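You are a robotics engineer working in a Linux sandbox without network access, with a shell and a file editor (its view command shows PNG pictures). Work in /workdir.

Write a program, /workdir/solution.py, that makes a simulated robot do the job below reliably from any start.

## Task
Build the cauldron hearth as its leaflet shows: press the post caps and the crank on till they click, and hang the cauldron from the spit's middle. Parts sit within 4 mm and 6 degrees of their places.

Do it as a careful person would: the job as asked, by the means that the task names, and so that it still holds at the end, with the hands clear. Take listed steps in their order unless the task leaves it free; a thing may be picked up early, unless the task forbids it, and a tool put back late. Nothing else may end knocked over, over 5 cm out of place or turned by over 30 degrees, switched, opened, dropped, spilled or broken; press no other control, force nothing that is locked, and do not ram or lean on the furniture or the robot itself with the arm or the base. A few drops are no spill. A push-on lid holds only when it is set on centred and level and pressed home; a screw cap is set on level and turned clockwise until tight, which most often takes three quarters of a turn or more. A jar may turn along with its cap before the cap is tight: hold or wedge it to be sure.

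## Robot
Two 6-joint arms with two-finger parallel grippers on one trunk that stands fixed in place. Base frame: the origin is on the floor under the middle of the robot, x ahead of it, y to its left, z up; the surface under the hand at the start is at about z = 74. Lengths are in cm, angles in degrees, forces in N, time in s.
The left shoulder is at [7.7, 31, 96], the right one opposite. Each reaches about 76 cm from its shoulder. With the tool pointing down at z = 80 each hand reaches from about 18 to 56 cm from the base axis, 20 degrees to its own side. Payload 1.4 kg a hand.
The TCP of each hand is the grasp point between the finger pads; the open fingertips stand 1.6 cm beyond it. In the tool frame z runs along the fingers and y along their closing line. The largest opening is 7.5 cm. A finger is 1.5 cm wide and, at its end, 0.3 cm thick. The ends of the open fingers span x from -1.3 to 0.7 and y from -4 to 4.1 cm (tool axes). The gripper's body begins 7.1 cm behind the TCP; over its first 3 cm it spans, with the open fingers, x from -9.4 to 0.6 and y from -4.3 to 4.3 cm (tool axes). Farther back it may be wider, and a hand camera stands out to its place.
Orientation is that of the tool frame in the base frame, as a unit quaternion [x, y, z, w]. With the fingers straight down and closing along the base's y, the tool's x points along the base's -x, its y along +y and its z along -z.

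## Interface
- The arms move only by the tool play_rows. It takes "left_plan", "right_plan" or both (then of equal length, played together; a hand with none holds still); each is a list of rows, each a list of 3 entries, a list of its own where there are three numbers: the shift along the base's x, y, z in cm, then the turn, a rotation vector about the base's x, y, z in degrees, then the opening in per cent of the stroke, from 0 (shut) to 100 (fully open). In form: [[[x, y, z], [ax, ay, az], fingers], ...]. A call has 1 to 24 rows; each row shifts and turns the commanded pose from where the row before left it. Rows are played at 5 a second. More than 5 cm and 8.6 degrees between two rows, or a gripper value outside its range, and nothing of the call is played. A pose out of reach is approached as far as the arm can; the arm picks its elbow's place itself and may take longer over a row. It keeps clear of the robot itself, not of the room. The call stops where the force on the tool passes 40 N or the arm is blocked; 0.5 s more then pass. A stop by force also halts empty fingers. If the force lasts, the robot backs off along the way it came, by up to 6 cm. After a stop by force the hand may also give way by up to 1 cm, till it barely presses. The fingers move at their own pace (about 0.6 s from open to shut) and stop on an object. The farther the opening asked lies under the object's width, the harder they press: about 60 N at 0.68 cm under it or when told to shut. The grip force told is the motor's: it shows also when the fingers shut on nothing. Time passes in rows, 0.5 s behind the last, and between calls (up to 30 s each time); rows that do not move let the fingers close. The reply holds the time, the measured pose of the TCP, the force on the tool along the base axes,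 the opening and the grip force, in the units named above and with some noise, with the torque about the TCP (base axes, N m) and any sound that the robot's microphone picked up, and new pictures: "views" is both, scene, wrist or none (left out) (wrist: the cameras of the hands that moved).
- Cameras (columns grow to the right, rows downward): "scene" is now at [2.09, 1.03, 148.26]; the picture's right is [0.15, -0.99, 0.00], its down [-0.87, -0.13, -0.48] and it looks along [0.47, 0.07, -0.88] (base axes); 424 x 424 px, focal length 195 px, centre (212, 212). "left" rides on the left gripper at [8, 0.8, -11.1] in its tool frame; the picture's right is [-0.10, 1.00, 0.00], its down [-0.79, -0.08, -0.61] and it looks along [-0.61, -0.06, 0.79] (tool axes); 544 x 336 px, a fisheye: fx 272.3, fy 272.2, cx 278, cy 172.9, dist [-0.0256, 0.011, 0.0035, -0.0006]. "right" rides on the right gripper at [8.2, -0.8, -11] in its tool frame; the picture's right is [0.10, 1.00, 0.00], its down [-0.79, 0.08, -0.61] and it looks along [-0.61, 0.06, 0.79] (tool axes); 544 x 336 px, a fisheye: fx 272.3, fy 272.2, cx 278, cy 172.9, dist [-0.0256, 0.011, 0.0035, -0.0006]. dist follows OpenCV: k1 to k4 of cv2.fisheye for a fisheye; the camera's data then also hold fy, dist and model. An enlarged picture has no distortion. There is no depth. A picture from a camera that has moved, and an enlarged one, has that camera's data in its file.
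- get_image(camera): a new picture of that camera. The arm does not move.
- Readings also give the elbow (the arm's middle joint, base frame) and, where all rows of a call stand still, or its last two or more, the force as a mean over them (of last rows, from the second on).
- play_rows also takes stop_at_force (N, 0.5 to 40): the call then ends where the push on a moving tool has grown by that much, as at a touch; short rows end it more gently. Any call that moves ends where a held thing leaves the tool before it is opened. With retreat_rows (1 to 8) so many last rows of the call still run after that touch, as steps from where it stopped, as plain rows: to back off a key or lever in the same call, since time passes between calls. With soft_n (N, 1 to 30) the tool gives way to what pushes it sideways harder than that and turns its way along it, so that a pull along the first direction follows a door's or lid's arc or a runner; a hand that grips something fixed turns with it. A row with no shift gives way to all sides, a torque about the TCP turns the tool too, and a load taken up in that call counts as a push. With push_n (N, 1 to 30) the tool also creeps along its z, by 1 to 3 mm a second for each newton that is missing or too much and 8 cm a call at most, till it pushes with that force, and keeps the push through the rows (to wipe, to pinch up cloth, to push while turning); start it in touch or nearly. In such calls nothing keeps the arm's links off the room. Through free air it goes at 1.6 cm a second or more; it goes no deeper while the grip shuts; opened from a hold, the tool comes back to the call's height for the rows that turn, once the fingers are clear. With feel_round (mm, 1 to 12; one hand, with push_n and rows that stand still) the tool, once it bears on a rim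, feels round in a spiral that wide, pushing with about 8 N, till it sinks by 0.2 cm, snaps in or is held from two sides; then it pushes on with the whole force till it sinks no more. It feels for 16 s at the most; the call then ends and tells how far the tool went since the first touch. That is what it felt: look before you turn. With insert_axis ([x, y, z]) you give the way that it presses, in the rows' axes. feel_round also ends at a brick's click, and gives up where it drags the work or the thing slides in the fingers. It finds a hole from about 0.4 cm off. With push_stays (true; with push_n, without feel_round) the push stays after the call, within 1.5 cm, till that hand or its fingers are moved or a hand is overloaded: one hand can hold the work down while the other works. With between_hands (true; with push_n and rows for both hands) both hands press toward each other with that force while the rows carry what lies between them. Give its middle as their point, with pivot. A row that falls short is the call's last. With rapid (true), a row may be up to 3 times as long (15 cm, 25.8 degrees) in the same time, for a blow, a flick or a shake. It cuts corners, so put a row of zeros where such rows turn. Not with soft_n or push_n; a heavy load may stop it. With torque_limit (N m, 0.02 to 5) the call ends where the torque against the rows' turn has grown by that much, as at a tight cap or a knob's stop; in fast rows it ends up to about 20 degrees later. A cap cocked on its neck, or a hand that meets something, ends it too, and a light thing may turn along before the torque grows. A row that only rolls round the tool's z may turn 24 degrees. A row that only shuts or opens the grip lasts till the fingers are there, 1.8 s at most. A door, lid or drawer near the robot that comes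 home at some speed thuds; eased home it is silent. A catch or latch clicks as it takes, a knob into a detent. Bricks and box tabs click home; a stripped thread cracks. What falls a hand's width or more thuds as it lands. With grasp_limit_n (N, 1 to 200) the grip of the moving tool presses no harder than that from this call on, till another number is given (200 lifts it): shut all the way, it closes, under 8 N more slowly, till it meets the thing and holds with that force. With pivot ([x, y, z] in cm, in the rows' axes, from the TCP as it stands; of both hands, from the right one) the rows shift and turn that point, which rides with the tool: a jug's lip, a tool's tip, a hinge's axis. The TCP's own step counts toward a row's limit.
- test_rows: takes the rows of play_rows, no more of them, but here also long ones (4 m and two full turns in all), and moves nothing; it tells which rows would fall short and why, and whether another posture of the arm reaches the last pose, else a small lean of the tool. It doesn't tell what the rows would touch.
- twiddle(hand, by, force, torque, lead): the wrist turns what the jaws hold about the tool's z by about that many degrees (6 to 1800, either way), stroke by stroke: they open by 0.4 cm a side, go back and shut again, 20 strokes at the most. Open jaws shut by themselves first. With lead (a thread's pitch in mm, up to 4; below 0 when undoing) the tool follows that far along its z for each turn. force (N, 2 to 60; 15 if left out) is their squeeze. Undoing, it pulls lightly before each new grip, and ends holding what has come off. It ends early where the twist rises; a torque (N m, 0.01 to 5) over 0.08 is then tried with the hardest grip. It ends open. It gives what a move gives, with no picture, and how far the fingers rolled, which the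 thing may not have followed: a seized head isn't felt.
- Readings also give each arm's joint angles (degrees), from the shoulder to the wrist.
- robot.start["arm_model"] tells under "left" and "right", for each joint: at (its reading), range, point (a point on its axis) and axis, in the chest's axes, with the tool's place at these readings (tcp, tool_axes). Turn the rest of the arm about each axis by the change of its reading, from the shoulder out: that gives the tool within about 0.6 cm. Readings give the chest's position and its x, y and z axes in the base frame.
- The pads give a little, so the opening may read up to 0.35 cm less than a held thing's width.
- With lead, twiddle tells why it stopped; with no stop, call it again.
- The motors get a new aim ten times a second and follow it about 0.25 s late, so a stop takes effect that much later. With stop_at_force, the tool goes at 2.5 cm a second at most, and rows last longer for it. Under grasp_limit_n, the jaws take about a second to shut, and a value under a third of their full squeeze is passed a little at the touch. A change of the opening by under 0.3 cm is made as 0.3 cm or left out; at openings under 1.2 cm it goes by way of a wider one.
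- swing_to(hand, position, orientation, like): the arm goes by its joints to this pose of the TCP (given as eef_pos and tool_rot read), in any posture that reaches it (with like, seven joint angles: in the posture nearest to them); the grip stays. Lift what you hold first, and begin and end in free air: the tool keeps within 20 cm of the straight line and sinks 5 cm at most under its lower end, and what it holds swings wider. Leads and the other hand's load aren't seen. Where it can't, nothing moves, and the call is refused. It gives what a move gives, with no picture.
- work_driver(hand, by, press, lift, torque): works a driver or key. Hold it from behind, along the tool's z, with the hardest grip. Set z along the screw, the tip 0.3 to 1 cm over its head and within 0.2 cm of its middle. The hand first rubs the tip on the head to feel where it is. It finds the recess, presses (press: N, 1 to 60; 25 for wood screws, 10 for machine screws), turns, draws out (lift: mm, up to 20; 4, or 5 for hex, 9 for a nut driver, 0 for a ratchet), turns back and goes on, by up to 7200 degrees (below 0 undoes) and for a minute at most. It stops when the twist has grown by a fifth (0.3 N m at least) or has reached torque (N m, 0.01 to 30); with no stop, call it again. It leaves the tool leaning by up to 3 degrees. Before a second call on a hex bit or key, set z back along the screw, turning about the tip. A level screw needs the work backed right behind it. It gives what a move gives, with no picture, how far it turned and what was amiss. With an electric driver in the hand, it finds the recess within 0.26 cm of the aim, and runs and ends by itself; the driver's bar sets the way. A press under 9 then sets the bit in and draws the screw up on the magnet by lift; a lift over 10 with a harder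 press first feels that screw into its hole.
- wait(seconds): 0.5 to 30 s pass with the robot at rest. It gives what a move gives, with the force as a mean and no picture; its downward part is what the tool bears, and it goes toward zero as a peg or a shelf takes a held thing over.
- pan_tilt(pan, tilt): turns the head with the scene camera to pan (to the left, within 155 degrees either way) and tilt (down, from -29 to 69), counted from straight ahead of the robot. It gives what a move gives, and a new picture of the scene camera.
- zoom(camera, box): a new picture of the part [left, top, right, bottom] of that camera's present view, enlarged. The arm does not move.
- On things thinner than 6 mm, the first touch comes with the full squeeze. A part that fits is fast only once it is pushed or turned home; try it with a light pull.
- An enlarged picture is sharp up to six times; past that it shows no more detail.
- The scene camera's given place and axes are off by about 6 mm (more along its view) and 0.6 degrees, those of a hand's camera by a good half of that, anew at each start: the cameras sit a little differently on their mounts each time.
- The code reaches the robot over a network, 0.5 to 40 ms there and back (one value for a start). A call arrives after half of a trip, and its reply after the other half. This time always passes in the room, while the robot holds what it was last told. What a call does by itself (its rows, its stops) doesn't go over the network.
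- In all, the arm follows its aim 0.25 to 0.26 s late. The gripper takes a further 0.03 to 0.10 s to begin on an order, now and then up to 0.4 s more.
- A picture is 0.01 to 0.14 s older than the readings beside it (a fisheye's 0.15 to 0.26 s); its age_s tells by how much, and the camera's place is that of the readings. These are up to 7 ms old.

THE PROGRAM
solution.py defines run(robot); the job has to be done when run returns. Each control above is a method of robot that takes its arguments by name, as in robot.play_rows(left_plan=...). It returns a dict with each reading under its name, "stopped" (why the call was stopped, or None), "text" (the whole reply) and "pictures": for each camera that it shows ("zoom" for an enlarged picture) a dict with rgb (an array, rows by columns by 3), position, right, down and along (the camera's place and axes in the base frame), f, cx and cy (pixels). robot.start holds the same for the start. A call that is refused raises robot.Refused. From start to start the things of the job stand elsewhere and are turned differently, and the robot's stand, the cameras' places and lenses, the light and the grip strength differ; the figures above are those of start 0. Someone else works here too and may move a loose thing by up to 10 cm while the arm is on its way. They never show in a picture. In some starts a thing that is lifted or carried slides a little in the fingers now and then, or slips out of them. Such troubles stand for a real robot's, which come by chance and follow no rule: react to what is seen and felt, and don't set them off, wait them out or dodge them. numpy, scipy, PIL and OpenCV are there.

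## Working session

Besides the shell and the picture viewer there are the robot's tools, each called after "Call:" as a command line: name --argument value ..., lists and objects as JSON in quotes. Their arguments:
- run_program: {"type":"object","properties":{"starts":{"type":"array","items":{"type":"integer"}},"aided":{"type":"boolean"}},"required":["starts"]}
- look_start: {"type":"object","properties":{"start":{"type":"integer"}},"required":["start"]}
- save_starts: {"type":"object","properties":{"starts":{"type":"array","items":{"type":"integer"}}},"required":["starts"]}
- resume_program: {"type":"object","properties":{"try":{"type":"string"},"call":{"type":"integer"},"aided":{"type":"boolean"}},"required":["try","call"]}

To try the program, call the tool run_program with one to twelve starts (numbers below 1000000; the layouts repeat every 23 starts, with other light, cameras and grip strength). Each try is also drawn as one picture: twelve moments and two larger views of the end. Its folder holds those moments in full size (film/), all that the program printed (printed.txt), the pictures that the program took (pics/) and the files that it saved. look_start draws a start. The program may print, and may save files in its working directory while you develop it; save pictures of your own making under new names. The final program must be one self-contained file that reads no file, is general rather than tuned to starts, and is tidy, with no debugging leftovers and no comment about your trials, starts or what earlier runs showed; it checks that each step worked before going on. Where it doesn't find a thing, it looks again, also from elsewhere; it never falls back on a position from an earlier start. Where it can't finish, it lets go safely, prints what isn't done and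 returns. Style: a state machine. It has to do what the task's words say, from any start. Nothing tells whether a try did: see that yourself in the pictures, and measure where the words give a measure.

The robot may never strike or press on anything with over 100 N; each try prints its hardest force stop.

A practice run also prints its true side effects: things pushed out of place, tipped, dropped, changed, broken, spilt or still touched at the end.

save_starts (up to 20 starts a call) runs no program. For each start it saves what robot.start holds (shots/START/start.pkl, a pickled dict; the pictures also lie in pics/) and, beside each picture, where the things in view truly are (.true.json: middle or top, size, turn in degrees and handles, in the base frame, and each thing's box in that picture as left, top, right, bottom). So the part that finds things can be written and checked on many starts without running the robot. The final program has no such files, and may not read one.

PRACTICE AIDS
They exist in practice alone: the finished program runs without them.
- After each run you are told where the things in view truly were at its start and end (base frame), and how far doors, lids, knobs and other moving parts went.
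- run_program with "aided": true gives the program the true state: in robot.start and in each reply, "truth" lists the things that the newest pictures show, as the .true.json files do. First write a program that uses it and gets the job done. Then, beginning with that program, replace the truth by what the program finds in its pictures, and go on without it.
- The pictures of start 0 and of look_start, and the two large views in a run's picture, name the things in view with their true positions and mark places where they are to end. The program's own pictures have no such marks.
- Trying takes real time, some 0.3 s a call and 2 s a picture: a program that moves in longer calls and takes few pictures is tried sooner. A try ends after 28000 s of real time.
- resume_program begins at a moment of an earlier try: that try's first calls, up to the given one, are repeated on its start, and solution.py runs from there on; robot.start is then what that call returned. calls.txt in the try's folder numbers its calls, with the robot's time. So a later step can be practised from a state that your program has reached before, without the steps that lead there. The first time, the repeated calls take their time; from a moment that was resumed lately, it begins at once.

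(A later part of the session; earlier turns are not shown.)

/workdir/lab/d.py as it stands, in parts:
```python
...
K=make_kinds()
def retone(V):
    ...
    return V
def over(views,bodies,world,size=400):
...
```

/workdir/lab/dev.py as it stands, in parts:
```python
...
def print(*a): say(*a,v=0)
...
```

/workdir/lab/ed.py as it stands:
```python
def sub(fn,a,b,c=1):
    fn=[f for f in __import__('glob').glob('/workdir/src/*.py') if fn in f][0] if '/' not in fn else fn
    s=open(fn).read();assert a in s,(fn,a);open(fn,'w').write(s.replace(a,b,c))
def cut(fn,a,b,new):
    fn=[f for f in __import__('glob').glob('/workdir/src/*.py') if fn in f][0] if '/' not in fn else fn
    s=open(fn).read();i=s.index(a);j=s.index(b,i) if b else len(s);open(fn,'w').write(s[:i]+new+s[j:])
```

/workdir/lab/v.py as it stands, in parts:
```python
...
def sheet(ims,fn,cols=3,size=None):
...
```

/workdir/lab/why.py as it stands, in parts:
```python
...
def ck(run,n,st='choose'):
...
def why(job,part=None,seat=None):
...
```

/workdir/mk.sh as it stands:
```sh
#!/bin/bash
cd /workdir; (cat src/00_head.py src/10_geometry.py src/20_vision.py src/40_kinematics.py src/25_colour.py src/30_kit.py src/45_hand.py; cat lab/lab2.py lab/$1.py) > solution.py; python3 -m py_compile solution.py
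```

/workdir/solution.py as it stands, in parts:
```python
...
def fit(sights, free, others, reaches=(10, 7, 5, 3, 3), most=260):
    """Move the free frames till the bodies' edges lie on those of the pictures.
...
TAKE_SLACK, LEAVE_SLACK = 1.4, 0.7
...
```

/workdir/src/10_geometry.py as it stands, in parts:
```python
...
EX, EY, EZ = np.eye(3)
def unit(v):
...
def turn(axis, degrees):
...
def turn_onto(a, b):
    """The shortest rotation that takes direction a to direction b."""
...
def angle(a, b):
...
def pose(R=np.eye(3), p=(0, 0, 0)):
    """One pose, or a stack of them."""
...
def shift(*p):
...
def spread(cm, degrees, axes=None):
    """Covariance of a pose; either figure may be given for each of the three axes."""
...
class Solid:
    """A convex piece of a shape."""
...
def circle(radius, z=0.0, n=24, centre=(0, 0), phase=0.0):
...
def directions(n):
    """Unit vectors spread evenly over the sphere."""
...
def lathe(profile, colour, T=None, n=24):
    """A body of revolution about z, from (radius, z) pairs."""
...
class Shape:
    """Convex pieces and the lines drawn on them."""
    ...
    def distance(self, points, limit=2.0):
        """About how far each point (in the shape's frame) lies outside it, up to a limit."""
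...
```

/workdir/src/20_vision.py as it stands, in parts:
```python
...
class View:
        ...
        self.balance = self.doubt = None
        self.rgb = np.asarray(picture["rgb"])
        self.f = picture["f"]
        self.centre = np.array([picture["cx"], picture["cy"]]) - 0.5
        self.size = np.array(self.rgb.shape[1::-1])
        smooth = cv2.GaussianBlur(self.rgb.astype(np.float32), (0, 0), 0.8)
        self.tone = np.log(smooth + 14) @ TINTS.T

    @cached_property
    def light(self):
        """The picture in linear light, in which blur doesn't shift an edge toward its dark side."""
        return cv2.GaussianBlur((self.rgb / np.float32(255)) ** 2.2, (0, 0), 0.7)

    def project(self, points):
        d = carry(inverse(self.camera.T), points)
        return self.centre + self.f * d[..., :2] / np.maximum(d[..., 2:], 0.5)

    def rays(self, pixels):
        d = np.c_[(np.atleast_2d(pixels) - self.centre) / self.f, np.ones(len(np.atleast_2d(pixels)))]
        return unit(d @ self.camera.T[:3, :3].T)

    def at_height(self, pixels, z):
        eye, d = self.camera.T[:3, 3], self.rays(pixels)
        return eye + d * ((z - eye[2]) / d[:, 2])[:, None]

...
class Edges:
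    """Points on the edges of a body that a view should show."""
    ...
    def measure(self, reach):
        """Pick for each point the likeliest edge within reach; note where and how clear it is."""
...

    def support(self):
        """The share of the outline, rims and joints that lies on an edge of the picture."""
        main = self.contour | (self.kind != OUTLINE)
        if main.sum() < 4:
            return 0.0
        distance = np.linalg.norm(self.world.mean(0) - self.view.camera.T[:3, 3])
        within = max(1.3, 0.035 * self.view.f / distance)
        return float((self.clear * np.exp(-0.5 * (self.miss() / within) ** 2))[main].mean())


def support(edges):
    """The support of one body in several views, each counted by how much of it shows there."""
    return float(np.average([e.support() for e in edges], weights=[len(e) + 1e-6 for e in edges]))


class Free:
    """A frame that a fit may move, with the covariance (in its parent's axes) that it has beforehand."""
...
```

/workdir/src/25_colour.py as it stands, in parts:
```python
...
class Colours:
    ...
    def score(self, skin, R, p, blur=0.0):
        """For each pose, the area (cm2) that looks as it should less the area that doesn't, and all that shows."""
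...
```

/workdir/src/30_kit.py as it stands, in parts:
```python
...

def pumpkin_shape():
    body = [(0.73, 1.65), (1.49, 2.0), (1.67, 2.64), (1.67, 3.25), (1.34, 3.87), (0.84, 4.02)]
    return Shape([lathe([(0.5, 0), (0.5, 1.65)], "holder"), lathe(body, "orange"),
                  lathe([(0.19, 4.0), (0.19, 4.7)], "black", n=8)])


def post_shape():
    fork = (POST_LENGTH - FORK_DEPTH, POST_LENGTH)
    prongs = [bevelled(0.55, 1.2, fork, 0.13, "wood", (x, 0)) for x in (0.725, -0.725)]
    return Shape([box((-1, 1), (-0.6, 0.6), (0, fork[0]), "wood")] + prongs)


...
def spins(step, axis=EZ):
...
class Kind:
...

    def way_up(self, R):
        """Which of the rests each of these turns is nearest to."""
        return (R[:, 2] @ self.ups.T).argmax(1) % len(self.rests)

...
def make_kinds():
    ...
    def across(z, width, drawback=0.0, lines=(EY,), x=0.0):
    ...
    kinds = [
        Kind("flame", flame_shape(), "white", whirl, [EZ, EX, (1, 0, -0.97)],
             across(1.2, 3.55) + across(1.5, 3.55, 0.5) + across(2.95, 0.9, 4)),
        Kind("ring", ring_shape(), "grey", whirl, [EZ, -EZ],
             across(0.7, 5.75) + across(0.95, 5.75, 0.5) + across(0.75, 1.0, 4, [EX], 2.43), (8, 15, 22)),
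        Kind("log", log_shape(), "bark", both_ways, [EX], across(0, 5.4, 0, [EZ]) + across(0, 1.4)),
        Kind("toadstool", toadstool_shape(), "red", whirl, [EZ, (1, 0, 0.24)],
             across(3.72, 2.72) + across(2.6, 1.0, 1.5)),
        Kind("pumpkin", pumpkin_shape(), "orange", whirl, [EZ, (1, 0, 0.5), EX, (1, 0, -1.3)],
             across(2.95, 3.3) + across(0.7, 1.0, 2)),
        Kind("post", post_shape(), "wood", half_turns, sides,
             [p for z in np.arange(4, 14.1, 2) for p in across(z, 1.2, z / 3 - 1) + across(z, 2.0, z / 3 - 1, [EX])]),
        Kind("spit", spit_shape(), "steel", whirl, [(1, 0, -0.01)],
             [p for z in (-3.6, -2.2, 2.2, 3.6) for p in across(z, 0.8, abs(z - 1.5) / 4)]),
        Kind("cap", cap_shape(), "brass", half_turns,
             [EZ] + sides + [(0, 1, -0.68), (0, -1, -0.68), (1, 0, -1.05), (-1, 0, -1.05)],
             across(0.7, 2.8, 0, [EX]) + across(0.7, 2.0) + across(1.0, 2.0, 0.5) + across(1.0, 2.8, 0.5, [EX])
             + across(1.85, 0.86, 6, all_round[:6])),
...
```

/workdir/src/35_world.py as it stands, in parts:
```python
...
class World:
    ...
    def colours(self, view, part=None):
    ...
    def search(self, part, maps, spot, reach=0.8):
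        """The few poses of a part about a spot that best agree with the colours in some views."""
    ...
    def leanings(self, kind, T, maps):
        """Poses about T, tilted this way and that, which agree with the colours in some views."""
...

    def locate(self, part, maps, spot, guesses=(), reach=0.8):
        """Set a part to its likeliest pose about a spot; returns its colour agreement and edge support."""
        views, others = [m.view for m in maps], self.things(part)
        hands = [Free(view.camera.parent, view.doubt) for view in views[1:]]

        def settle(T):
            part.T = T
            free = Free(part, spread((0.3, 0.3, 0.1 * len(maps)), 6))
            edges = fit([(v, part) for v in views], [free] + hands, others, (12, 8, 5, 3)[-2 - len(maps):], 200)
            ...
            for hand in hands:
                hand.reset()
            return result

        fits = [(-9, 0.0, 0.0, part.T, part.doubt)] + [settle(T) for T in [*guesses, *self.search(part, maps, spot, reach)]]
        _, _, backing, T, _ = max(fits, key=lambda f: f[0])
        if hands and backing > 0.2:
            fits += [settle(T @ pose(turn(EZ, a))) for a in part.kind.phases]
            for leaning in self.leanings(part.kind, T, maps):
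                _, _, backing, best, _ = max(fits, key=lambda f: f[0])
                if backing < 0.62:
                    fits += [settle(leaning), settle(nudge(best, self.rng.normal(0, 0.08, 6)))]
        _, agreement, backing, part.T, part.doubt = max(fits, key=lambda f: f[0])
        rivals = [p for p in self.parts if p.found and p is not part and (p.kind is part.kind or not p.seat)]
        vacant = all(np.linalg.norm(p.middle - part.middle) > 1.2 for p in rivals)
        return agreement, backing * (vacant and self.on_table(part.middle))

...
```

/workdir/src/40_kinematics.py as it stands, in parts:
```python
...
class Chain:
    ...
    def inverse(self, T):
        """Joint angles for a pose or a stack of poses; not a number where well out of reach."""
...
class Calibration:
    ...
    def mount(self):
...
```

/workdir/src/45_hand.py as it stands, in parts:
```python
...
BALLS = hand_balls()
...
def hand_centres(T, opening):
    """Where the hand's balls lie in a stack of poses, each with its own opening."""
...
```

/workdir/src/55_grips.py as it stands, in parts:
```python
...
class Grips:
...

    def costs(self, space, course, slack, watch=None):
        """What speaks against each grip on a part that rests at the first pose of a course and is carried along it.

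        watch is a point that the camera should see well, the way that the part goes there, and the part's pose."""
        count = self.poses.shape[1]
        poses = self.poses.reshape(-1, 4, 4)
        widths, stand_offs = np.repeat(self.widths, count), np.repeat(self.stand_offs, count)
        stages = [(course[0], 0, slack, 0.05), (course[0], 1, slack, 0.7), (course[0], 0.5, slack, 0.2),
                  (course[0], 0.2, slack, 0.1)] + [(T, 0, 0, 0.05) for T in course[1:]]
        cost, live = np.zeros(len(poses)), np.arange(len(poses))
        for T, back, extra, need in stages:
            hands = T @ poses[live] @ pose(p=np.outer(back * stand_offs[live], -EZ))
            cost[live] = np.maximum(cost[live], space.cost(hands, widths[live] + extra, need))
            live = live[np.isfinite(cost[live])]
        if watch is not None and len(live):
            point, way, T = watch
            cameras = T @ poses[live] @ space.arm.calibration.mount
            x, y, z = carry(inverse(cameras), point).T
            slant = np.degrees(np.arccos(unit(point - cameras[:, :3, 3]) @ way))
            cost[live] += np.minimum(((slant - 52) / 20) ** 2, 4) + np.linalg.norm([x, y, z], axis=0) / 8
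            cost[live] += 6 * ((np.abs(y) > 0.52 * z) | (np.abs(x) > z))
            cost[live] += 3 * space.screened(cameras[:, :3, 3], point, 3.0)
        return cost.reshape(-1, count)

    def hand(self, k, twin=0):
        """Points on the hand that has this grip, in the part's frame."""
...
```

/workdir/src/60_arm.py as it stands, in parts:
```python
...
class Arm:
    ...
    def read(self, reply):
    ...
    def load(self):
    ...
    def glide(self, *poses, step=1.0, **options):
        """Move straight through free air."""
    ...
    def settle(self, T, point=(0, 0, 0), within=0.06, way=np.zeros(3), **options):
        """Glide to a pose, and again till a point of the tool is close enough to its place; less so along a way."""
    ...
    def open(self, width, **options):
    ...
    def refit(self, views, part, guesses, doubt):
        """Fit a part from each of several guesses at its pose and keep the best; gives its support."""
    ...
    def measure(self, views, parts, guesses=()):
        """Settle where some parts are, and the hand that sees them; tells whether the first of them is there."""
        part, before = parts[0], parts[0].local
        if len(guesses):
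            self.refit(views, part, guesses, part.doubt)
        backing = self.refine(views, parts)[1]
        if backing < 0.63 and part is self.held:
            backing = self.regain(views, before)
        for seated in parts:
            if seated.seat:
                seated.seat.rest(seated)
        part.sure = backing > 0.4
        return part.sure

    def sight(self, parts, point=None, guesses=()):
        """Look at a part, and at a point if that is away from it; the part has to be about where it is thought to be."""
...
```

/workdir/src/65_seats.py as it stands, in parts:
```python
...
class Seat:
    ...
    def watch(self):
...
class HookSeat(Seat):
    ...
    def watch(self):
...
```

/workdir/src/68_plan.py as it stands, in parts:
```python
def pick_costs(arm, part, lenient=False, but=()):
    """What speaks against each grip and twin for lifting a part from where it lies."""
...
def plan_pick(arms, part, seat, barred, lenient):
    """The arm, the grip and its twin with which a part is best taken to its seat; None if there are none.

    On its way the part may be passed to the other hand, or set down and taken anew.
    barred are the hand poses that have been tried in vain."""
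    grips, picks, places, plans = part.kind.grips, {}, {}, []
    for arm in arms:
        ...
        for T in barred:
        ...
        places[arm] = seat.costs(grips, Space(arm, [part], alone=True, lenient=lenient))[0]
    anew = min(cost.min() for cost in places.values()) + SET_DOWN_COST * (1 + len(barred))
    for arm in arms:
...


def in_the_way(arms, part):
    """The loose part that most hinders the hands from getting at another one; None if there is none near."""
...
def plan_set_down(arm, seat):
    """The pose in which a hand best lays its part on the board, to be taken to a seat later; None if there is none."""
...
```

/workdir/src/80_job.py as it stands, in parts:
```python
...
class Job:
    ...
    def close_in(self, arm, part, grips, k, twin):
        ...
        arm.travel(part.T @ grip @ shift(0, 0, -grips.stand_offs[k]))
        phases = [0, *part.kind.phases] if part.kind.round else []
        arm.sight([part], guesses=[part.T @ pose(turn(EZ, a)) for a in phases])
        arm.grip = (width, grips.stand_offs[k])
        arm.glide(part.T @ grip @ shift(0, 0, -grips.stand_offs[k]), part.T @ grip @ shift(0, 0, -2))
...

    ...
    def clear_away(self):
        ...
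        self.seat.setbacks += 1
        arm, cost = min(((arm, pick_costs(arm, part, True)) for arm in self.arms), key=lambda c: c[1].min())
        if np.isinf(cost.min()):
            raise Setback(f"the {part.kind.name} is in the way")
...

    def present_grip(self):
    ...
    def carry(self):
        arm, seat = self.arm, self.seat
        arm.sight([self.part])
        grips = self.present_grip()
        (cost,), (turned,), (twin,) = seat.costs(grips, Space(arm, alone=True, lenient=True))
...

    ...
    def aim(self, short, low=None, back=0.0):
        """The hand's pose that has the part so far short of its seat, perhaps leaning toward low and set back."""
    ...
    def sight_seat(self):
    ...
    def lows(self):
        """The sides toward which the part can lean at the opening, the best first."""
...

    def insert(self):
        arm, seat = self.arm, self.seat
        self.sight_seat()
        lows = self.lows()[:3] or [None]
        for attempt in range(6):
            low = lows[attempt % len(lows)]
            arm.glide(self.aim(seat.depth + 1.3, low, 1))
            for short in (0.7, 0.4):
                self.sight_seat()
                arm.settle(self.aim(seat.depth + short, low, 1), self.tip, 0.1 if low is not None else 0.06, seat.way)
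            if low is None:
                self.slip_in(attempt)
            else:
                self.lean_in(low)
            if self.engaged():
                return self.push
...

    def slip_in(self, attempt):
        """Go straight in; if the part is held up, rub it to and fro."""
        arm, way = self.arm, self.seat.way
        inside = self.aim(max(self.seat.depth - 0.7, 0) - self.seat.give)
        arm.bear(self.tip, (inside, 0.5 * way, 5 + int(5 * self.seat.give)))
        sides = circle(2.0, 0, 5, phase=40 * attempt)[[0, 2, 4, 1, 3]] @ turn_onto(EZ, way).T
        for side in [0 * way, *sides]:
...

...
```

```bash
cd /workdir; cat src/25_colour.py | sed -n 1,95p; cat > /tmp/a.py <<'E'
exec(open('/workdir/lab/d.py').read())
for n in (60,382):
  w,part,V,spot,t,off=load('/workdir/runs/031_start54/loc/%04d.pkl'%n,None,K);retone(V)
  maps=[w.colours(v,part) for v in V]
  for T in w.search(part,maps,spot): print(n,angle(T[:3,2],EZ),T[:3,2],sum(m.score(part.kind.skin,T[None,:3,:3],T[None,:3,3])[0] for m in maps)/2/part.kind.skin.area)
E
python3 /tmp/a.py
```

```text
# ---------------------------------------------------------------- finding shapes by their colours

# Tone of each material as against the board's, then its spread in brightness and in tint.
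PALETTE = {
    "board": ((0.0, 0.0, 0.0), 0.4, 0.06), "table": ((0.2, -0.13, -0.09), 0.4, 0.055),
    "mat": ((-0.06, -0.92, -0.23), 0.35, 0.1), "holder": ((-0.1, -0.1, -0.1), 0.4, 0.06),
    "slab": ((-0.11, -0.33, -0.4), 0.25, 0.06), "paper": ((0.0, -0.32, -0.37), 0.6, 0.15),
    "white": ((0.3, -0.29, -0.32), 0.35, 0.08), "grey": ((-0.45, -0.3, -0.35), 0.35, 0.08),
    "black": ((-0.95, -0.3, -0.38), 0.35, 0.11), "steel": ((-0.1, -0.27, -0.33), 0.6, 0.11),
    "brass": ((-0.38, 0.05, 0.48), 0.45, 0.18), "copper": ((-0.43, 0.46, 0.13), 0.4, 0.14),
    "red": ((-0.42, 0.95, -0.22), 0.45, 0.26), "orange": ((-0.22, 0.58, 0.5), 0.4, 0.22),
    "bark": ((-0.55, -0.01, -0.18), 0.3, 0.07), "wood": ((-0.62, 0.25, 0.05), 0.35, 0.1),
    "brew": ((-0.36, -1.29, 1.05), 0.4, 0.3)}
GROUNDS = ("board", "table", "mat")
BEARINGS = directions(160)


class Skin:
    """Points on a shape, and the area that each stands for as seen from each bearing."""

    def __init__(self, shape):
        points, _, _, area = shape.surface(0.3)
        self.points, normals, self.colours, area = shape.surface(np.sqrt(len(points) * area / 260))
        self.palette = sorted(set(self.colours))
        self.shown = np.array([area * np.maximum(normals @ d, 0) * ~shape.blocks(100 * d, self.points + 0.03 * normals)
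                               for d in BEARINGS], np.float32)
        self.area = float(np.median(self.shown.sum(1)))


class Colours:
    """For each pixel of a view, how much more it looks like a given material than like its ground."""

    def __init__(self, view, bodies, slab):
        self.view = view
        self.tone = view.tone[::2, ::2] - view.balance
        self.ground = np.max([self.likeness(c) for c in GROUNDS], axis=0) + 0.003
        self.ground = np.maximum(self.ground, self.likeness("slab") * self.cover(slab, slab.shape.solids[:1]))
        self.known = np.zeros_like(self.ground)
        for body in bodies + view.screens:
            for colour in {s.colour for s in body.shape.solids}:
                cover = self.cover(body, [s for s in body.shape.solids if s.colour == colour])
                if cover.any():
                    self.known = np.maximum(self.known, cv2.dilate(cover, np.ones((5, 5))) * 4 * self.likeness(colour))
        self.maps = {}

    def likeness(self, colour):
        mean, light, tint = PALETTE[colour]
        z = (self.tone - np.float32(mean)) / np.float32([light, tint, tint])
        return (1 + (z * z).sum(2) / 6) ** -4.5 * np.float32(0.06 / tint)

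    def cover(self, body, solids):
        mask = np.zeros(self.tone.shape[:2], np.uint8)
        back = inverse(self.view.camera.T) @ body.T
        for solid in solids:
            d = carry(back, solid.points)
            d = d[d[:, 2] > 1]
            if len(d) > 2:
                pixels = (self.view.centre + self.view.f * d[:, :2] / d[:, 2:]) / 2
                cv2.fillConvexPoly(mask, cv2.convexHull(np.round(pixels).astype(np.int32)), 1)
        return mask

    def odds(self, colour, blur=0):
        if (colour, blur) not in self.maps:
            if blur:
                out = cv2.GaussianBlur(self.odds(colour), (0, 0), blur / 2)
            else:
                own = self.likeness(colour)
                out = (own - self.ground) / (own + self.ground + self.known)
            self.maps[colour, blur] = out
        return self.maps[colour, blur]

    def score(self, skin, R, p, blur=0.0):
        """For each pose, the area (cm2) that looks as it should less the area that doesn't, and all that shows."""
        C = self.view.camera.T
        to_eye = C[:3, 3] - p
        shown = skin.shown[(np.einsum("nij,ni->nj", R, to_eye) @ BEARINGS.T).argmax(1)]
        d = (skin.points @ (C[:3, :3].T @ R).transpose(0, 2, 1) - (to_eye @ C[:3, :3])[:, None]).astype(np.float32)
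        pixels = (np.float32(self.view.centre) + np.float32(self.view.f) * d[..., :2] / np.maximum(d[..., 2:], 1)) / 2
        blur = round(blur * self.view.f / np.linalg.norm(to_eye[0]) / 2) * 2
        total = np.zeros(len(p))
        for colour in skin.palette:
            k = skin.colours == colour
            odds = cv2.remap(self.odds(colour, blur), pixels[:, k], None, cv2.INTER_LINEAR)
            total += (odds * shown[:, k]).sum(1)
        return total, shown.sum(1)

    def spots(self, colour, z, area):
        """Patches of a colour that are about as large as the given area, as points at height z."""
        mask = (self.odds(colour, 3) > 0.25).astype(np.uint8)
        _, _, stats, centres = cv2.connectedComponentsWithStats(cv2.morphologyEx(mask, cv2.MORPH_CLOSE, np.ones((3, 3))))
        if len(centres) < 2:
            return []
        points = self.view.at_height(2 * centres[1:], z)
        size = stats[1:, 4] * (2 * np.linalg.norm(points - self.view.camera.T[:3, 3], axis=1) / self.view.f) ** 2 / area
        return [(min(s, 1 / s), p) for s, p in zip(size, points) if 0.06 < s < 4]
0 60 87.66 [0.98 0.2 0.04] [0.57]
0 60 90.00 [-0.97 -0.26 0. ] [0.5]
0 60 63.43 [0.12 0.89 0.45] [0.5]
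0 60 65.05 [-0.83 0.36 0.42] [0.51]
0 60 141.57 [-0.62 -0.03 -0.78] [0.5]
0 60 142.43 [-0.57 -0.22 -0.79] [0.45]
0 382 142.43 [0.24 -0.56 -0.79] [0.46]
0 382 142.20 [0.39 -0.47 -0.79] [0.47]
0 382 66.61 [0.65 0.65 0.4] [0.47]
0 382 142.43 [0.12 -0.6 -0.79] [0.47]
0 382 63.43 [-0.55 -0.71 0.45] [0.42]
0 382 90.00 [-0.31 -0.95 0. ] [0.39]
```

```bash
cd /workdir; cat > /tmp/e.py <<'E'
exec(open('/workdir/lab/ed.py').read())
sub('35_world','''    def locate(self, part, maps, spot''','''    def overturnings(self, part, T, views):
        """The few ways to point a round part's axis, about its bulk at T, that bring its edges near those in some views."""
        skin = part.kind.skin
        bulk = skin.points[skin.colours == part.kind.keys[0]].mean(0)
        R = np.array([turn_onto(EZ, axis) for axis in directions(500)])
        poses, worth = pose(R, carry(T, bulk) - R @ bulk), []
        for part.T in poses:
            edges = [Edges(view, part, [], 70) for view in views]
            for e in filter(len, edges):
                e.measure(12)
            worth.append(support(edges, 0.1))
        return poses[np.argsort(worth)[-8:]]

    def locate(self, part, maps, spot''')
sub('35_world','''            for leaning in self.leanings(''','''            if part.kind.round and backing < 0.7:
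                fits += [settle(U) for U in self.overturnings(part, T, views)]
            for leaning in self.leanings(''')
sub('20_vision','''    def support(self):
        """The share of the outline, rims and joints that lies on an edge of the picture."""''','''    def support(self, cm=0.035):
        """The share of the outline, rims and joints that lies on an edge of the picture, give or take so much."""''')
sub('20_vision','within = max(1.3, 0.035 * self.view.f / distance)','within = max(1.3, cm * self.view.f / distance)')
sub('20_vision','def support(edges):','def support(edges, cm=0.035):')
sub('20_vision','[e.support() for e in edges]','[e.support(cm) for e in edges]')
E
python3 /tmp/e.py; cat > lab/loc.py <<'E'
exec(open('/workdir/lab/d.py').read())
import sys,time
ims=[]
for f in sorted(glob.glob(f'/workdir/runs/{sys.argv[1]}/loc/*.pkl')):
  w,part,V,spot,t,off=load(f,None,K)
  if part.kind.name not in sys.argv[2:]: continue
  retone(V);t0=time.time();maps=[w.colours(v,part) for v in V];r=w.locate(part,maps,spot)
  print(f[-21:-4],part.kind.name,np.array(r),'tilt',angle(part.T[:3,2],EZ),t and t['tilt'],t and part.middle+off-t['centre'],'%.0fs'%(time.time()-t0))
  if r[1]<.7: ims+=over(V,[part],w,300)
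if ims: sheet(ims[:12],'/tmp/o.png',6)
E
python3 lab/loc.py '03[01]_*' pumpkin
```

```text
0 _start46/loc/0062 pumpkin [0.75 0.54] tilt 0.54 0 [-0.37 -0.03 0.14] 7s
0 _start47/loc/0060 pumpkin [0.7 0.54] tilt 0.17 0 [-0.27 0.01 0. ] 7s
0 _start48/loc/0072 pumpkin [0.78 0.58] tilt 0.94 0 [-0.09 -0.11 -0.06] 7s
0 _start52/loc/0058 pumpkin [0.77 0.57] tilt 0.80 0 [-0.21 -0.28 0.16] 7s
0 _start53/loc/0062 pumpkin [0.74 0.56] tilt 1.45 0 [-0.22 0.08 0.07] 7s
0 _start54/loc/0060 pumpkin [0.62 0.44] tilt 63.38 122 [-0.92 -0.5 -0.48] 7s
0 _start54/loc/0382 pumpkin [0.52 0.57] tilt 144.62 145 [-0.58 0.16 0.11] 7s
```

View /tmp/o.png

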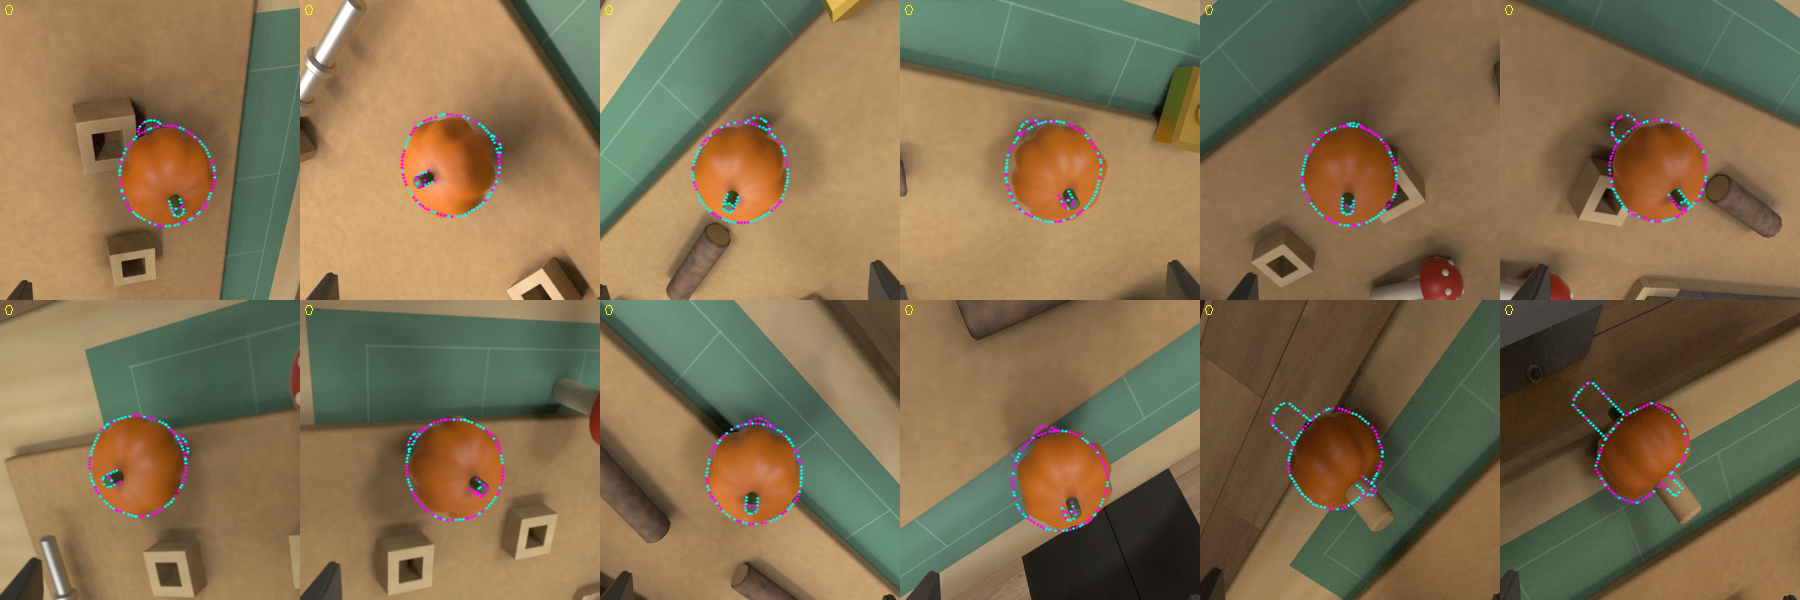

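```bash
cd /workdir; cat > /tmp/a.py <<'E'
exec(open('/workdir/lab/d.py').read())
ims=[]
def crop(v,p,r=2.6):
    c=v.project(p.middle);h=int(r*v.f/np.linalg.norm(p.middle-v.camera.T[:3,3]));im=np.pad(v.rgb,((300,300),(300,300),(0,0)));x,y=(c+300).astype(int)
    return cv2.resize((255*(im[y-h:y+h,x-h:x+h]/255.)**.7).astype(np.uint8),(400,400),interpolation=cv2.INTER_CUBIC)
for run in ('031_start46','031_start53','031_start48','031_start54'):
    got=[]
    for f in sorted(glob.glob(f'/workdir/runs/{run}/see/*.pkl')):
        n=int(f[-8:-4])
        if not 200<n<420: continue
        arm,V,parts,t,off,st=load(f,None,K)
        if parts[0].kind.name=='pumpkin' and st in('carry','check'): got.append(crop(V[-1],parts[0]));print(run,n,st,V[-1].rgb.shape,V[-1].f)
        if len(got)==2: break
    ims+=got
sheet(ims,'/tmp/o.png',4)
E
python3 /tmp/a.py
```

```text
0 031_start46 309 carry (544, 544, 3) 991.50
0 031_start46 329 check (544, 544, 3) 1211.10
0 031_start53 298 carry (544, 544, 3) 965.10
0 031_start53 318 check (544, 544, 3) 1162.30
0 031_start48 295 carry (544, 544, 3) 1002.10
0 031_start48 334 check (544, 544, 3) 1203.30
0 031_start54 318 carry (544, 544, 3) 956.10
0 031_start54 341 check (544, 544, 3) 1213.70
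```

View /tmp/o.png

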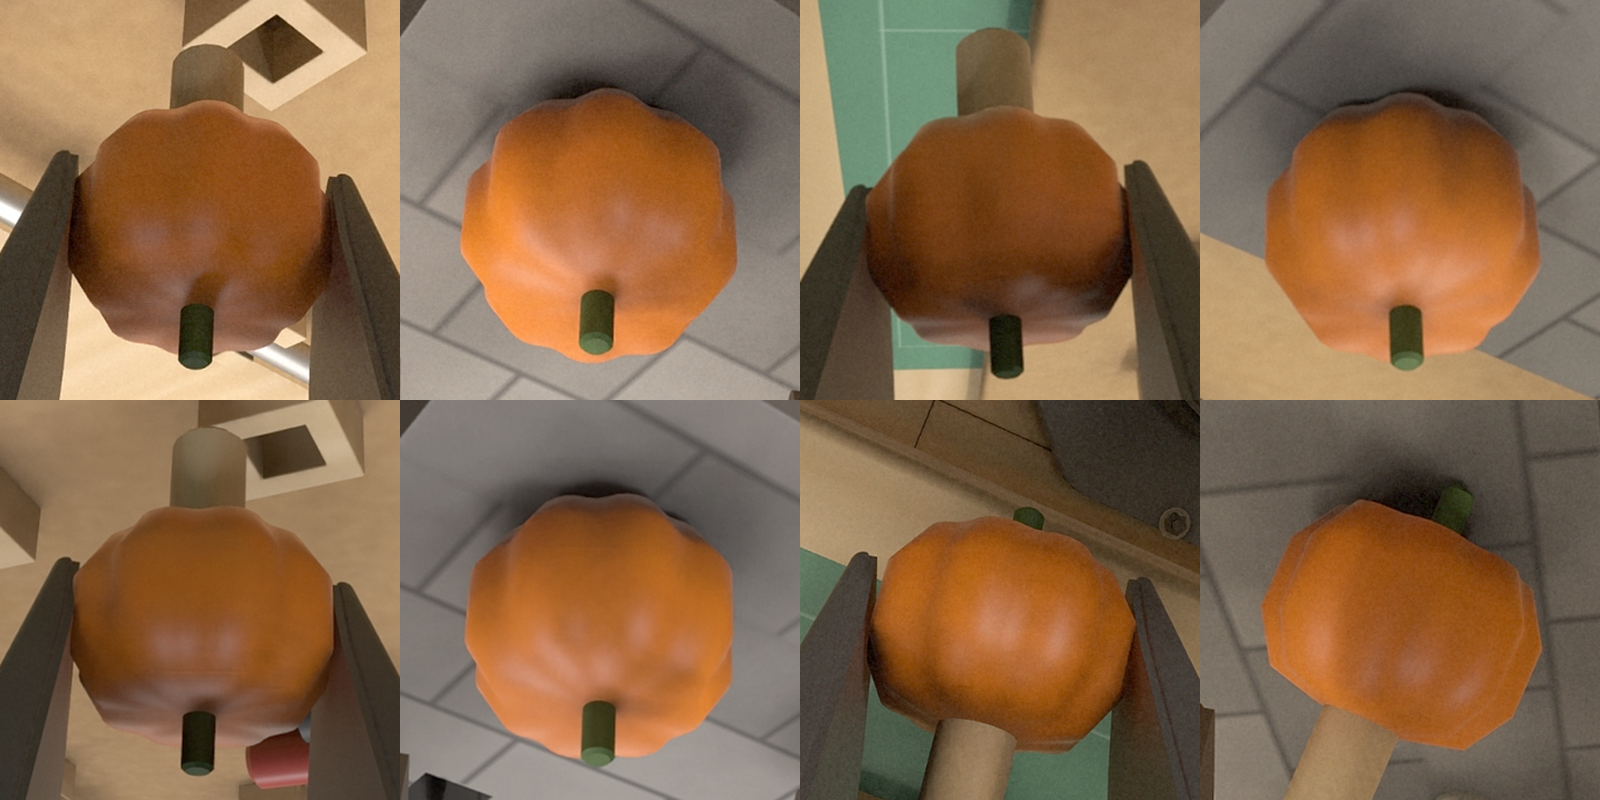

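```bash
cd /workdir; cat > /tmp/a.py <<'E'
exec(open('/workdir/lab/d.py').read())
def shape(x,N):
    a,prof,top=x[0],np.reshape(x[1:13],(6,2)),x[13]
    t=np.linspace(-1,1,5)
    lobe=np.array([(r*k*np.cos(u),r*k*np.sin(u),z) for r,z in prof for u,k in zip(t*np.pi/N,1-a*(1-np.cos(t*np.pi))/2)]+[(0,0,prof[0,1]),(0,0,prof[-1,1])])
    return Shape([lathe([(0.5,0),(0.5,1.7)],'holder'),lathe([(x[14],3.9),(x[14],top)],'black',n=8)]+[Solid(lobe@R.T,'orange') for R in spins(360/N)[:N]])
S=[]
for run in ('031_start46','031_start53','031_start48','031_start52','031_start54'):
    for f in sorted(glob.glob(f'/workdir/runs/{run}/see/*.pkl')):
        n=int(f[-8:-4])
        if not 200<n<420: continue
        arm,V,parts,t,off,st=load(f,None,K);p=parts[0]
        if p.kind.name=='pumpkin' and st in('carry','check'):
            if run.endswith('54'):
                if n not in(318,341): continue
                c=np.array((0,0,2.85));p.T=p.T@shift(c)@pose(turn(EX,180))@shift(-c)
                w=arm.world;retone(V);best=max(((arm.refit(V,p,[U],spread(.2,5)),p.T) for U in w.overturnings(p,p.T,V)),key=lambda b:b[0]);p.T=best[1];print(best[0],angle(p.T[:3,2],EZ))
            else: retone(V)
            S.append([V[-1],p,p.T])
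def ev(x,N,phases=(0,),keep=False):
    sh=shape(x,N);out=[]
    for s in S:
        v,p,T=s;p.shape=sh;r=[]
        for ph in phases:
            p.T=T@pose(turn(EZ,ph));e=fit([(v,p)],[Free(p,spread(.1,(4,4,10)))],[],(8,5,3) if keep else (4,3),200);r.append((support(e,.025),p.T))
        b=max(r,key=lambda r:r[0]);out.append(b[0])
        if keep: s[2]=b[1]
    return np.array(out)
x=np.r_[.08,np.ravel([(0.73,1.65),(1.53,2.0),(1.72,2.64),(1.72,3.25),(1.38,3.87),(0.84,4.02)]),4.7,.19]
T0=[s[2] for s in S];res={}
for N in (7,8,9,10):
    for s,T in zip(S,T0): s[2]=T
    r=ev(x,N,np.arange(5)*72/N,True);print(N,r.mean(),r);res[N]=(r.mean(),[s[2] for s in S])
N=max(res,key=lambda n:res[n][0])
for s,T in zip(S,res[N][1]): s[2]=T
for it,h in enumerate((.06,.04,.025,.015)):
    best=ev(x,N,(0,),True).mean();best=ev(x,N).mean()
    for i in range(len(x)):
        for d in (h,-h):
            y=x.copy();y[i]+=d*(.4 if i in(0,14) else 1);v=ev(y,N).mean()
            if v>best: best,x=v,y;break
    print(best,x.round(3).tolist())
print(ev(x,N,(0,),True));ims=[]
for v,p,T in S[-8:]:
    p.T=T;e=Edges(v,p,[]);e.measure(3);ims.append(ddraw(v,[e],400))
sheet(ims,'/tmp/o.png',4)
E
python3 /tmp/a.py
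```

```text
0 0.74 121.33
0 0.82 143.85
0 7 0.63 [0.71 0.56 0.69 0.55 0.67 0.5 0.72 0.51 0.69 0.75]
0 8 0.70 [0.77 0.66 0.72 0.63 0.71 0.61 0.75 0.64 0.71 0.79]
0 9 0.65 [0.72 0.53 0.69 0.53 0.68 0.57 0.72 0.56 0.68 0.78]
0 10 0.64 [0.72 0.58 0.66 0.52 0.66 0.58 0.68 0.58 0.67 0.78]
0 0.72 [0.056, 0.73, 1.65, 1.53, 2.0, 1.72, 2.58, 1.72, 3.25, 1.38, 3.87, 0.84, 4.02, 4.7, 0.214]
0 0.74 [0.072, 0.77, 1.69, 1.49, 2.0, 1.72, 2.62, 1.72, 3.29, 1.38, 3.87, 0.84, 3.98, 4.7, 0.214]
0 0.74 [0.082, 0.795, 1.715, 1.49, 2.0, 1.745, 2.62, 1.72, 3.29, 1.38, 3.87, 0.865, 3.98, 4.7, 0.214]
0 0.75 [0.082, 0.78, 1.715, 1.475, 2.0, 1.745, 2.62, 1.72, 3.29, 1.365, 3.87, 0.88, 3.98, 4.7, 0.214]
0 [0.84 0.72 0.8 0.62 0.78 0.69 0.79 0.71 0.69 0.79]
```

View /tmp/o.png

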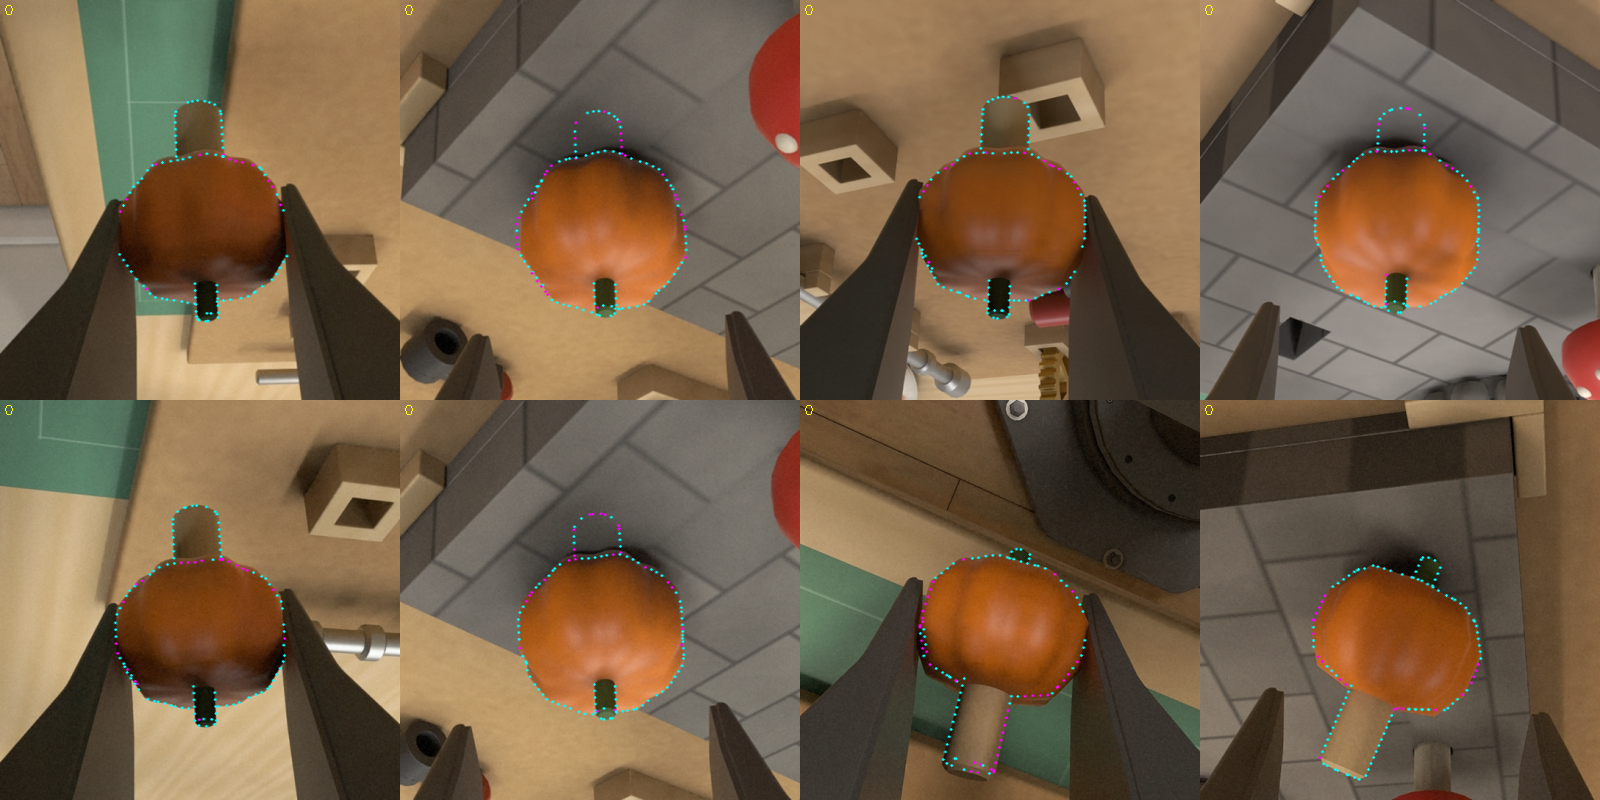

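```bash
cd /workdir; python3 - <<'E'
s=open('/tmp/a.py').read()
s=s.replace("S.append([V[-1],p,p.T])","S.append([V[-1],p,p.T,[arm.world.slab]])").replace("v,p,T=s;","v,p,T,oc=s;").replace("(4,4,10)))],[],","(4,4,10)))],oc,").replace("for v,p,T in S[-8:]","for v,p,T,oc in S[-4:]").replace("Edges(v,p,[])","Edges(v,p,oc)")
s=s.replace("for N in (7,8,9,10)","for N in (8,)").replace("[(0.73,1.65),(1.53,2.0),(1.72,2.64),(1.72,3.25),(1.38,3.87),(0.84,4.02)]),4.7,.19]","[(1.05,1.63),(1.55,2.0),(1.76,2.62),(1.72,3.29),(1.38,3.87),(0.88,3.98)]),4.7,.21]").replace("(.06,.04,.025,.015)","(.12,.08,.06,.04,.04,.025,.015)").replace("print(best,x.round(3).tolist())","pass").replace("print(ev(x,N,(0,),True));","print(x.round(3).tolist(),ev(x,N,np.arange(5)*9,True));")
s=s.replace("ev(x,N,(0,),True).mean();best","ev(x,N,(0,15,30),True).mean();best")
open('/tmp/a.py','w').write(s)
E
python3 /tmp/a.py
```

```text
0 0.74 121.33
0 0.82 143.85
0 8 0.77 [0.82 0.71 0.79 0.71 0.76 0.77 0.81 0.78 0.8 0.71]
0 [0.08, 1.11, 1.725, 1.47, 2.015, 1.72, 2.515, 1.72, 3.3, 1.365, 3.885, 0.935, 3.98, 4.725, 0.21] [0.86 0.84 0.84 0.77 0.68 0.82 0.75 0.79 0.68 0.85]
```

```bash
cd /workdir; cat > /tmp/e.py <<'E'
exec(open('/workdir/lab/ed.py').read())
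cut('30_kit','def pumpkin_shape():','def post_shape','''def pumpkin_shape():
    profile = [(0, 1.7), (1.1, 1.7), (1.48, 2.0), (1.73, 2.52), (1.72, 3.3), (1.37, 3.88), (0.93, 3.98), (0, 3.98)]
    swell = np.array([[0.92], [0.96], [1], [0.96], [0.92]])
    lobe = np.vstack([circle(r, 0, 32)[:5] * swell + z * EZ for r, z in profile])
    return Shape([lathe([(0.5, 0), (0.5, 1.7)], "holder"), lathe([(0.21, 3.98), (0.21, 4.72)], "black", n=8)]
                 + [Solid(lobe @ R.T, "orange") for R in spins(45)])


''')
sub('30_kit','across(2.95, 3.3) + across(0.7, 1.0, 2)),','across(2.95, 3.35) + across(0.7, 1.0, 2), (11, 22, 34)),')
sub('30_kit','[EZ, (1, 0, 0.5), EX, (1, 0, -1.3)]','[EZ, (1, 0, 0.5), EX, (1, 0, -0.6), (1, 0, -1.35)]')
sub('30_kit','''    def way_up(self, R):''','''    def spun(self, T):
        """Pose T, and for a round part the turns of it that its finer features may call for."""
        return [T @ pose(turn(EZ, a)) for a in (0, *self.phases)[:None if self.round else 1]]

    def way_up(self, R):''')
sub('80_job','''        phases = [0, *part.kind.phases] if part.kind.round else []
        arm.sight([part], guesses=[part.T @ pose(turn(EZ, a)) for a in phases])
''','''        arm.sight([part], guesses=part.kind.spun(part.T))
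''')
sub('80_job','''        arm.sight([self.part])
        grips = self.present_grip()''','''        arm.sight([self.part], guesses=self.part.kind.spun(self.part.T))
        grips = self.present_grip()''')
sub('60_arm','''        if len(guesses):
            self.refit''','''        if len(guesses) > 1:
            self.refit''')
sub('lab/d.py' if 0 else '/workdir/lab/loc.py','retone(V);t0','part.shape=part.kind.shape;retone(V);t0')
E
python3 /tmp/e.py; python3 lab/loc.py '03[01]_*' pumpkin; grep -n "def guesses" -A3 src/65_seats.py
```

```text
0 _start46/loc/0062 pumpkin [0.65 0.67] tilt 0.62 0 [-0.4 0.02 0.1] 3s
0 _start47/loc/0060 pumpkin [0.72 0.68] tilt 0.22 0 [-0.27 -0.01 -0.03] 3s
0 _start48/loc/0072 pumpkin [0.73 0.81] tilt 0.31 0 [-0.07 -0.12 -0.15] 1s
0 _start52/loc/0058 pumpkin [0.81 0.71] tilt 0.60 0 [-0.2 -0.27 0.15] 1s
0 _start53/loc/0062 pumpkin [0.73 0.78] tilt 0.78 0 [-0.11 0.17 -0.04] 1s
0 _start54/loc/0060 pumpkin [0.59 0.85] tilt 122.57 122 [-0.01 -0.4 -0.06] 1s
0 _start54/loc/0382 pumpkin [0.54 0.7] tilt 145.28 145 [-0.55 0.05 -0.06] 3s
69:    def guesses(self, part):
70-        """The poses that a part may have come to once it was let go here."""
71-        return [part.T, self.kind.nearest(self.T, part.T)]
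72-
--
112:    def guesses(self, part):
113-        return super().guesses(part) if self.below else [self.base.T @ shift(x, 0, 0) @ self.local for x in (0.7, 0, -0.7)]
114-
115-    def holds(self, part, slack=0.3):
--
149:    def guesses(self, part):
150-        return [part.T @ pose(R) for R in spins(15)]
151-
152-    def holds(self, part, slack=0.3):
```

```bash
cd /workdir; cat > /tmp/e.py <<'E'
exec(open('/workdir/lab/ed.py').read())
sub('55_grips','''    def costs(self, space, course''','''    @cached_property
    def lay_costs(self):
        """What speaks against each grip for laying the part down: the hand has to come from above and clear the ground."""
        ups, poses = self.kind.ups.T, self.poses[:, 0]
        height = (hand_centres(poses, self.widths + LEAVE_SLACK) @ ups - BALLS[:, 3:4]).min(1) - (self.kind.shape.points @ ups).min(0)
        steep = -poses[:, :3, 2] @ ups
        return np.where((height > 0.2) & (steep > 0.7), 5 * (1 - steep), np.inf).min(1)

    def costs(self, space, course''')
sub('68_plan','SET_DOWN_COST * (1 + len(barred))','SET_DOWN_COST * (1 + len(barred)) + grips.lay_costs')
sub('80_job','''        arm, cost = min(((arm, pick_costs(arm, part, True)) for arm in self.arms), key=lambda c: c[1].min())
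''','''        costs = {arm: pick_costs(arm, part, True) + part.kind.grips.lay_costs[:, None] for arm in self.arms}
        arm, cost = min(costs.items(), key=lambda c: c[1].min())
''')
sub('80_job','''            low = lows[attempt % len(lows)]
            arm.glide(self.aim(seat.depth + 1.3, low, 1))
            for short in (0.7, 0.4):
                self.sight_seat()
                arm.settle(self.aim(seat.depth + short, low, 1), self.tip, 0.1 if low is not None else 0.06, seat.way)
            if low is None:
                self.slip_in(attempt)
''','''            low = lows[attempt % len(lows)]
            arm.glide(self.aim(seat.depth + 1.3, low, 1))
            sight_line = unit(seat.watch()[0] - carry(arm.hand.T, arm.calibration.mount[:3, 3]))
            aside = shift(depth_error * np.cross(seat.way, np.cross(sight_line, seat.way)))
            for short in (0.7, 0.4):
                self.sight_seat()
                arm.settle(aside @ self.aim(seat.depth + short, low, 1), self.tip, 0.06 if low is None else 0.1, seat.way)
            if low is None:
                self.slip_in(aside, 40 * attempt)
''')
sub('80_job','''        for attempt in range(6):
            low =''','''        for attempt, depth_error in enumerate((0, 0, 0.15, -0.15, 0.3, -0.3)):
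            low =''')
sub('80_job','def slip_in(self, attempt):','def slip_in(self, aside, phase):')
sub('80_job','inside = self.aim(max(','inside = aside @ self.aim(max(')
sub('80_job','phase=40 * attempt)','phase=phase)')
sub('80_job','''    def insert(self):
''','''    def insert(self):
        """Find the opening; later attempts allow for the camera's having misjudged its distance."""
''')
E
python3 /tmp/e.py; cat > /tmp/a.py <<'E'
exec(open('/workdir/lab/why.py').read())
import time
job=ck('031_start47',105);w=job.world;part=job.part;t=time.time()
h=in_the_way(job.arms,part)
a=job.arms[0];c=pick_costs(a,h,True)+h.kind.grips.lay_costs[:,None];k,tw=np.unravel_index(c.argmin(),c.shape);G=h.kind.grips;print(c.min(),(h.T@G.poses[k,tw])[:3,2],G.poses[k,tw][:3,3])
a.held=h;h.parent=a.hand;h.local=inverse(G.poses[k,tw]);a.grip=(G.widths[k],G.stand_offs[k]);a.width=G.widths[k]
T=plan_set_down(a,job.seats[7]);print(time.time()-t);L=inverse(w.slab.T)@T@h.local;print(carry(L,h.shape.centre),L[:3,2],T[:3,2])
job=ck('031_start52',2000);w=job.world;part=job.part;t=time.time()
a,k,tw=plan_pick(job.arms,part,job.seat,[],False);G=part.kind.grips;print(a.name,G.widths[k],(part.T@G.poses[k,tw])[:3,2],time.time()-t);h=part
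a.held=h;h.parent=a.hand;h.local=inverse(G.poses[k,tw]);a.grip=(G.widths[k],G.stand_offs[k]);a.width=G.widths[k]
T=plan_set_down(a,job.seat);print(time.time()-t);L=inverse(w.slab.T)@T@h.local;print(carry(L,h.shape.centre),L[:3,2],T[:3,2])
E
python3 /tmp/a.py
```

```text
0 inf [0. 0. 1.] [0. 0. 3.6]
0 4.71Traceback (most recent call last):
  File "/tmp/a.py", line 7, in <module>
    T=plan_set_down(a,job.seats[7]);print(time.time()-t);L=inverse(w.slab.T)@T@h.local;print(carry(L,h.shape.centre),L[:3,2],T[:3,2])
                                                           ~~~~~~~~~~~~~~~~~^~
ValueError: matmul: Input operand 1 does not have enough dimensions (has 0, gufunc core with signature (n?,k),(k,m?)->(n?,m?) requires 1)
```

```bash
cd /workdir; cat > /tmp/b.py <<'E'
exec(open('/workdir/lab/why.py').read())
job=ck('031_start47',105);w=job.world;a=job.arms[0]
for h in w.parts[:2]:
  G=h.kind.grips;c=pick_costs(a,h,True).min(1);ang=np.degrees(np.arccos(-G.poses[:,0,2,2])).round()
  print(np.isfinite(G.lay_costs).sum(),len(c),sorted(set(ang[np.isfinite(G.lay_costs)])),'picks',sorted(set(ang[np.isfinite(c)])),(c+G.lay_costs).min())
print({k:(int(np.isfinite(K[k].grips.lay_costs).sum()),len(K[k].grips.widths)) for k in K})
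E
python3 /tmp/b.py
```

```text
0 144 996 [np.float64(50.0), np.float64(60.0), np.float64(70.0), np.float64(80.0), np.float64(90.0), np.float64(100.0), np.float64(110.0), np.float64(120.0), np.float64(130.0)] picks [np.float64(20.0), np.float64(30.0), np.float64(40.0), np.float64(50.0), np.float64(60.0), np.float64(70.0)] 5.89
0 144 996 [np.float64(50.0), np.float64(60.0), np.float64(70.0), np.float64(80.0), np.float64(90.0), np.float64(100.0), np.float64(110.0), np.float64(120.0), np.float64(130.0)] picks [np.float64(20.0), np.float64(30.0), np.float64(40.0), np.float64(50.0), np.float64(60.0), np.float64(70.0)] inf
0 {'flame': (213, 242), 'ring': (16, 218), 'log': (42, 216), 'toadstool': (63, 131), 'pumpkin': (139, 139), 'post': (144, 996), 'spit': (58, 186), 'cap': (202, 438), 'big gear': (115, 216), 'little gear': (107, 216), 'crank': (488, 1235), 'cauldron': (1399, 2228)}
```

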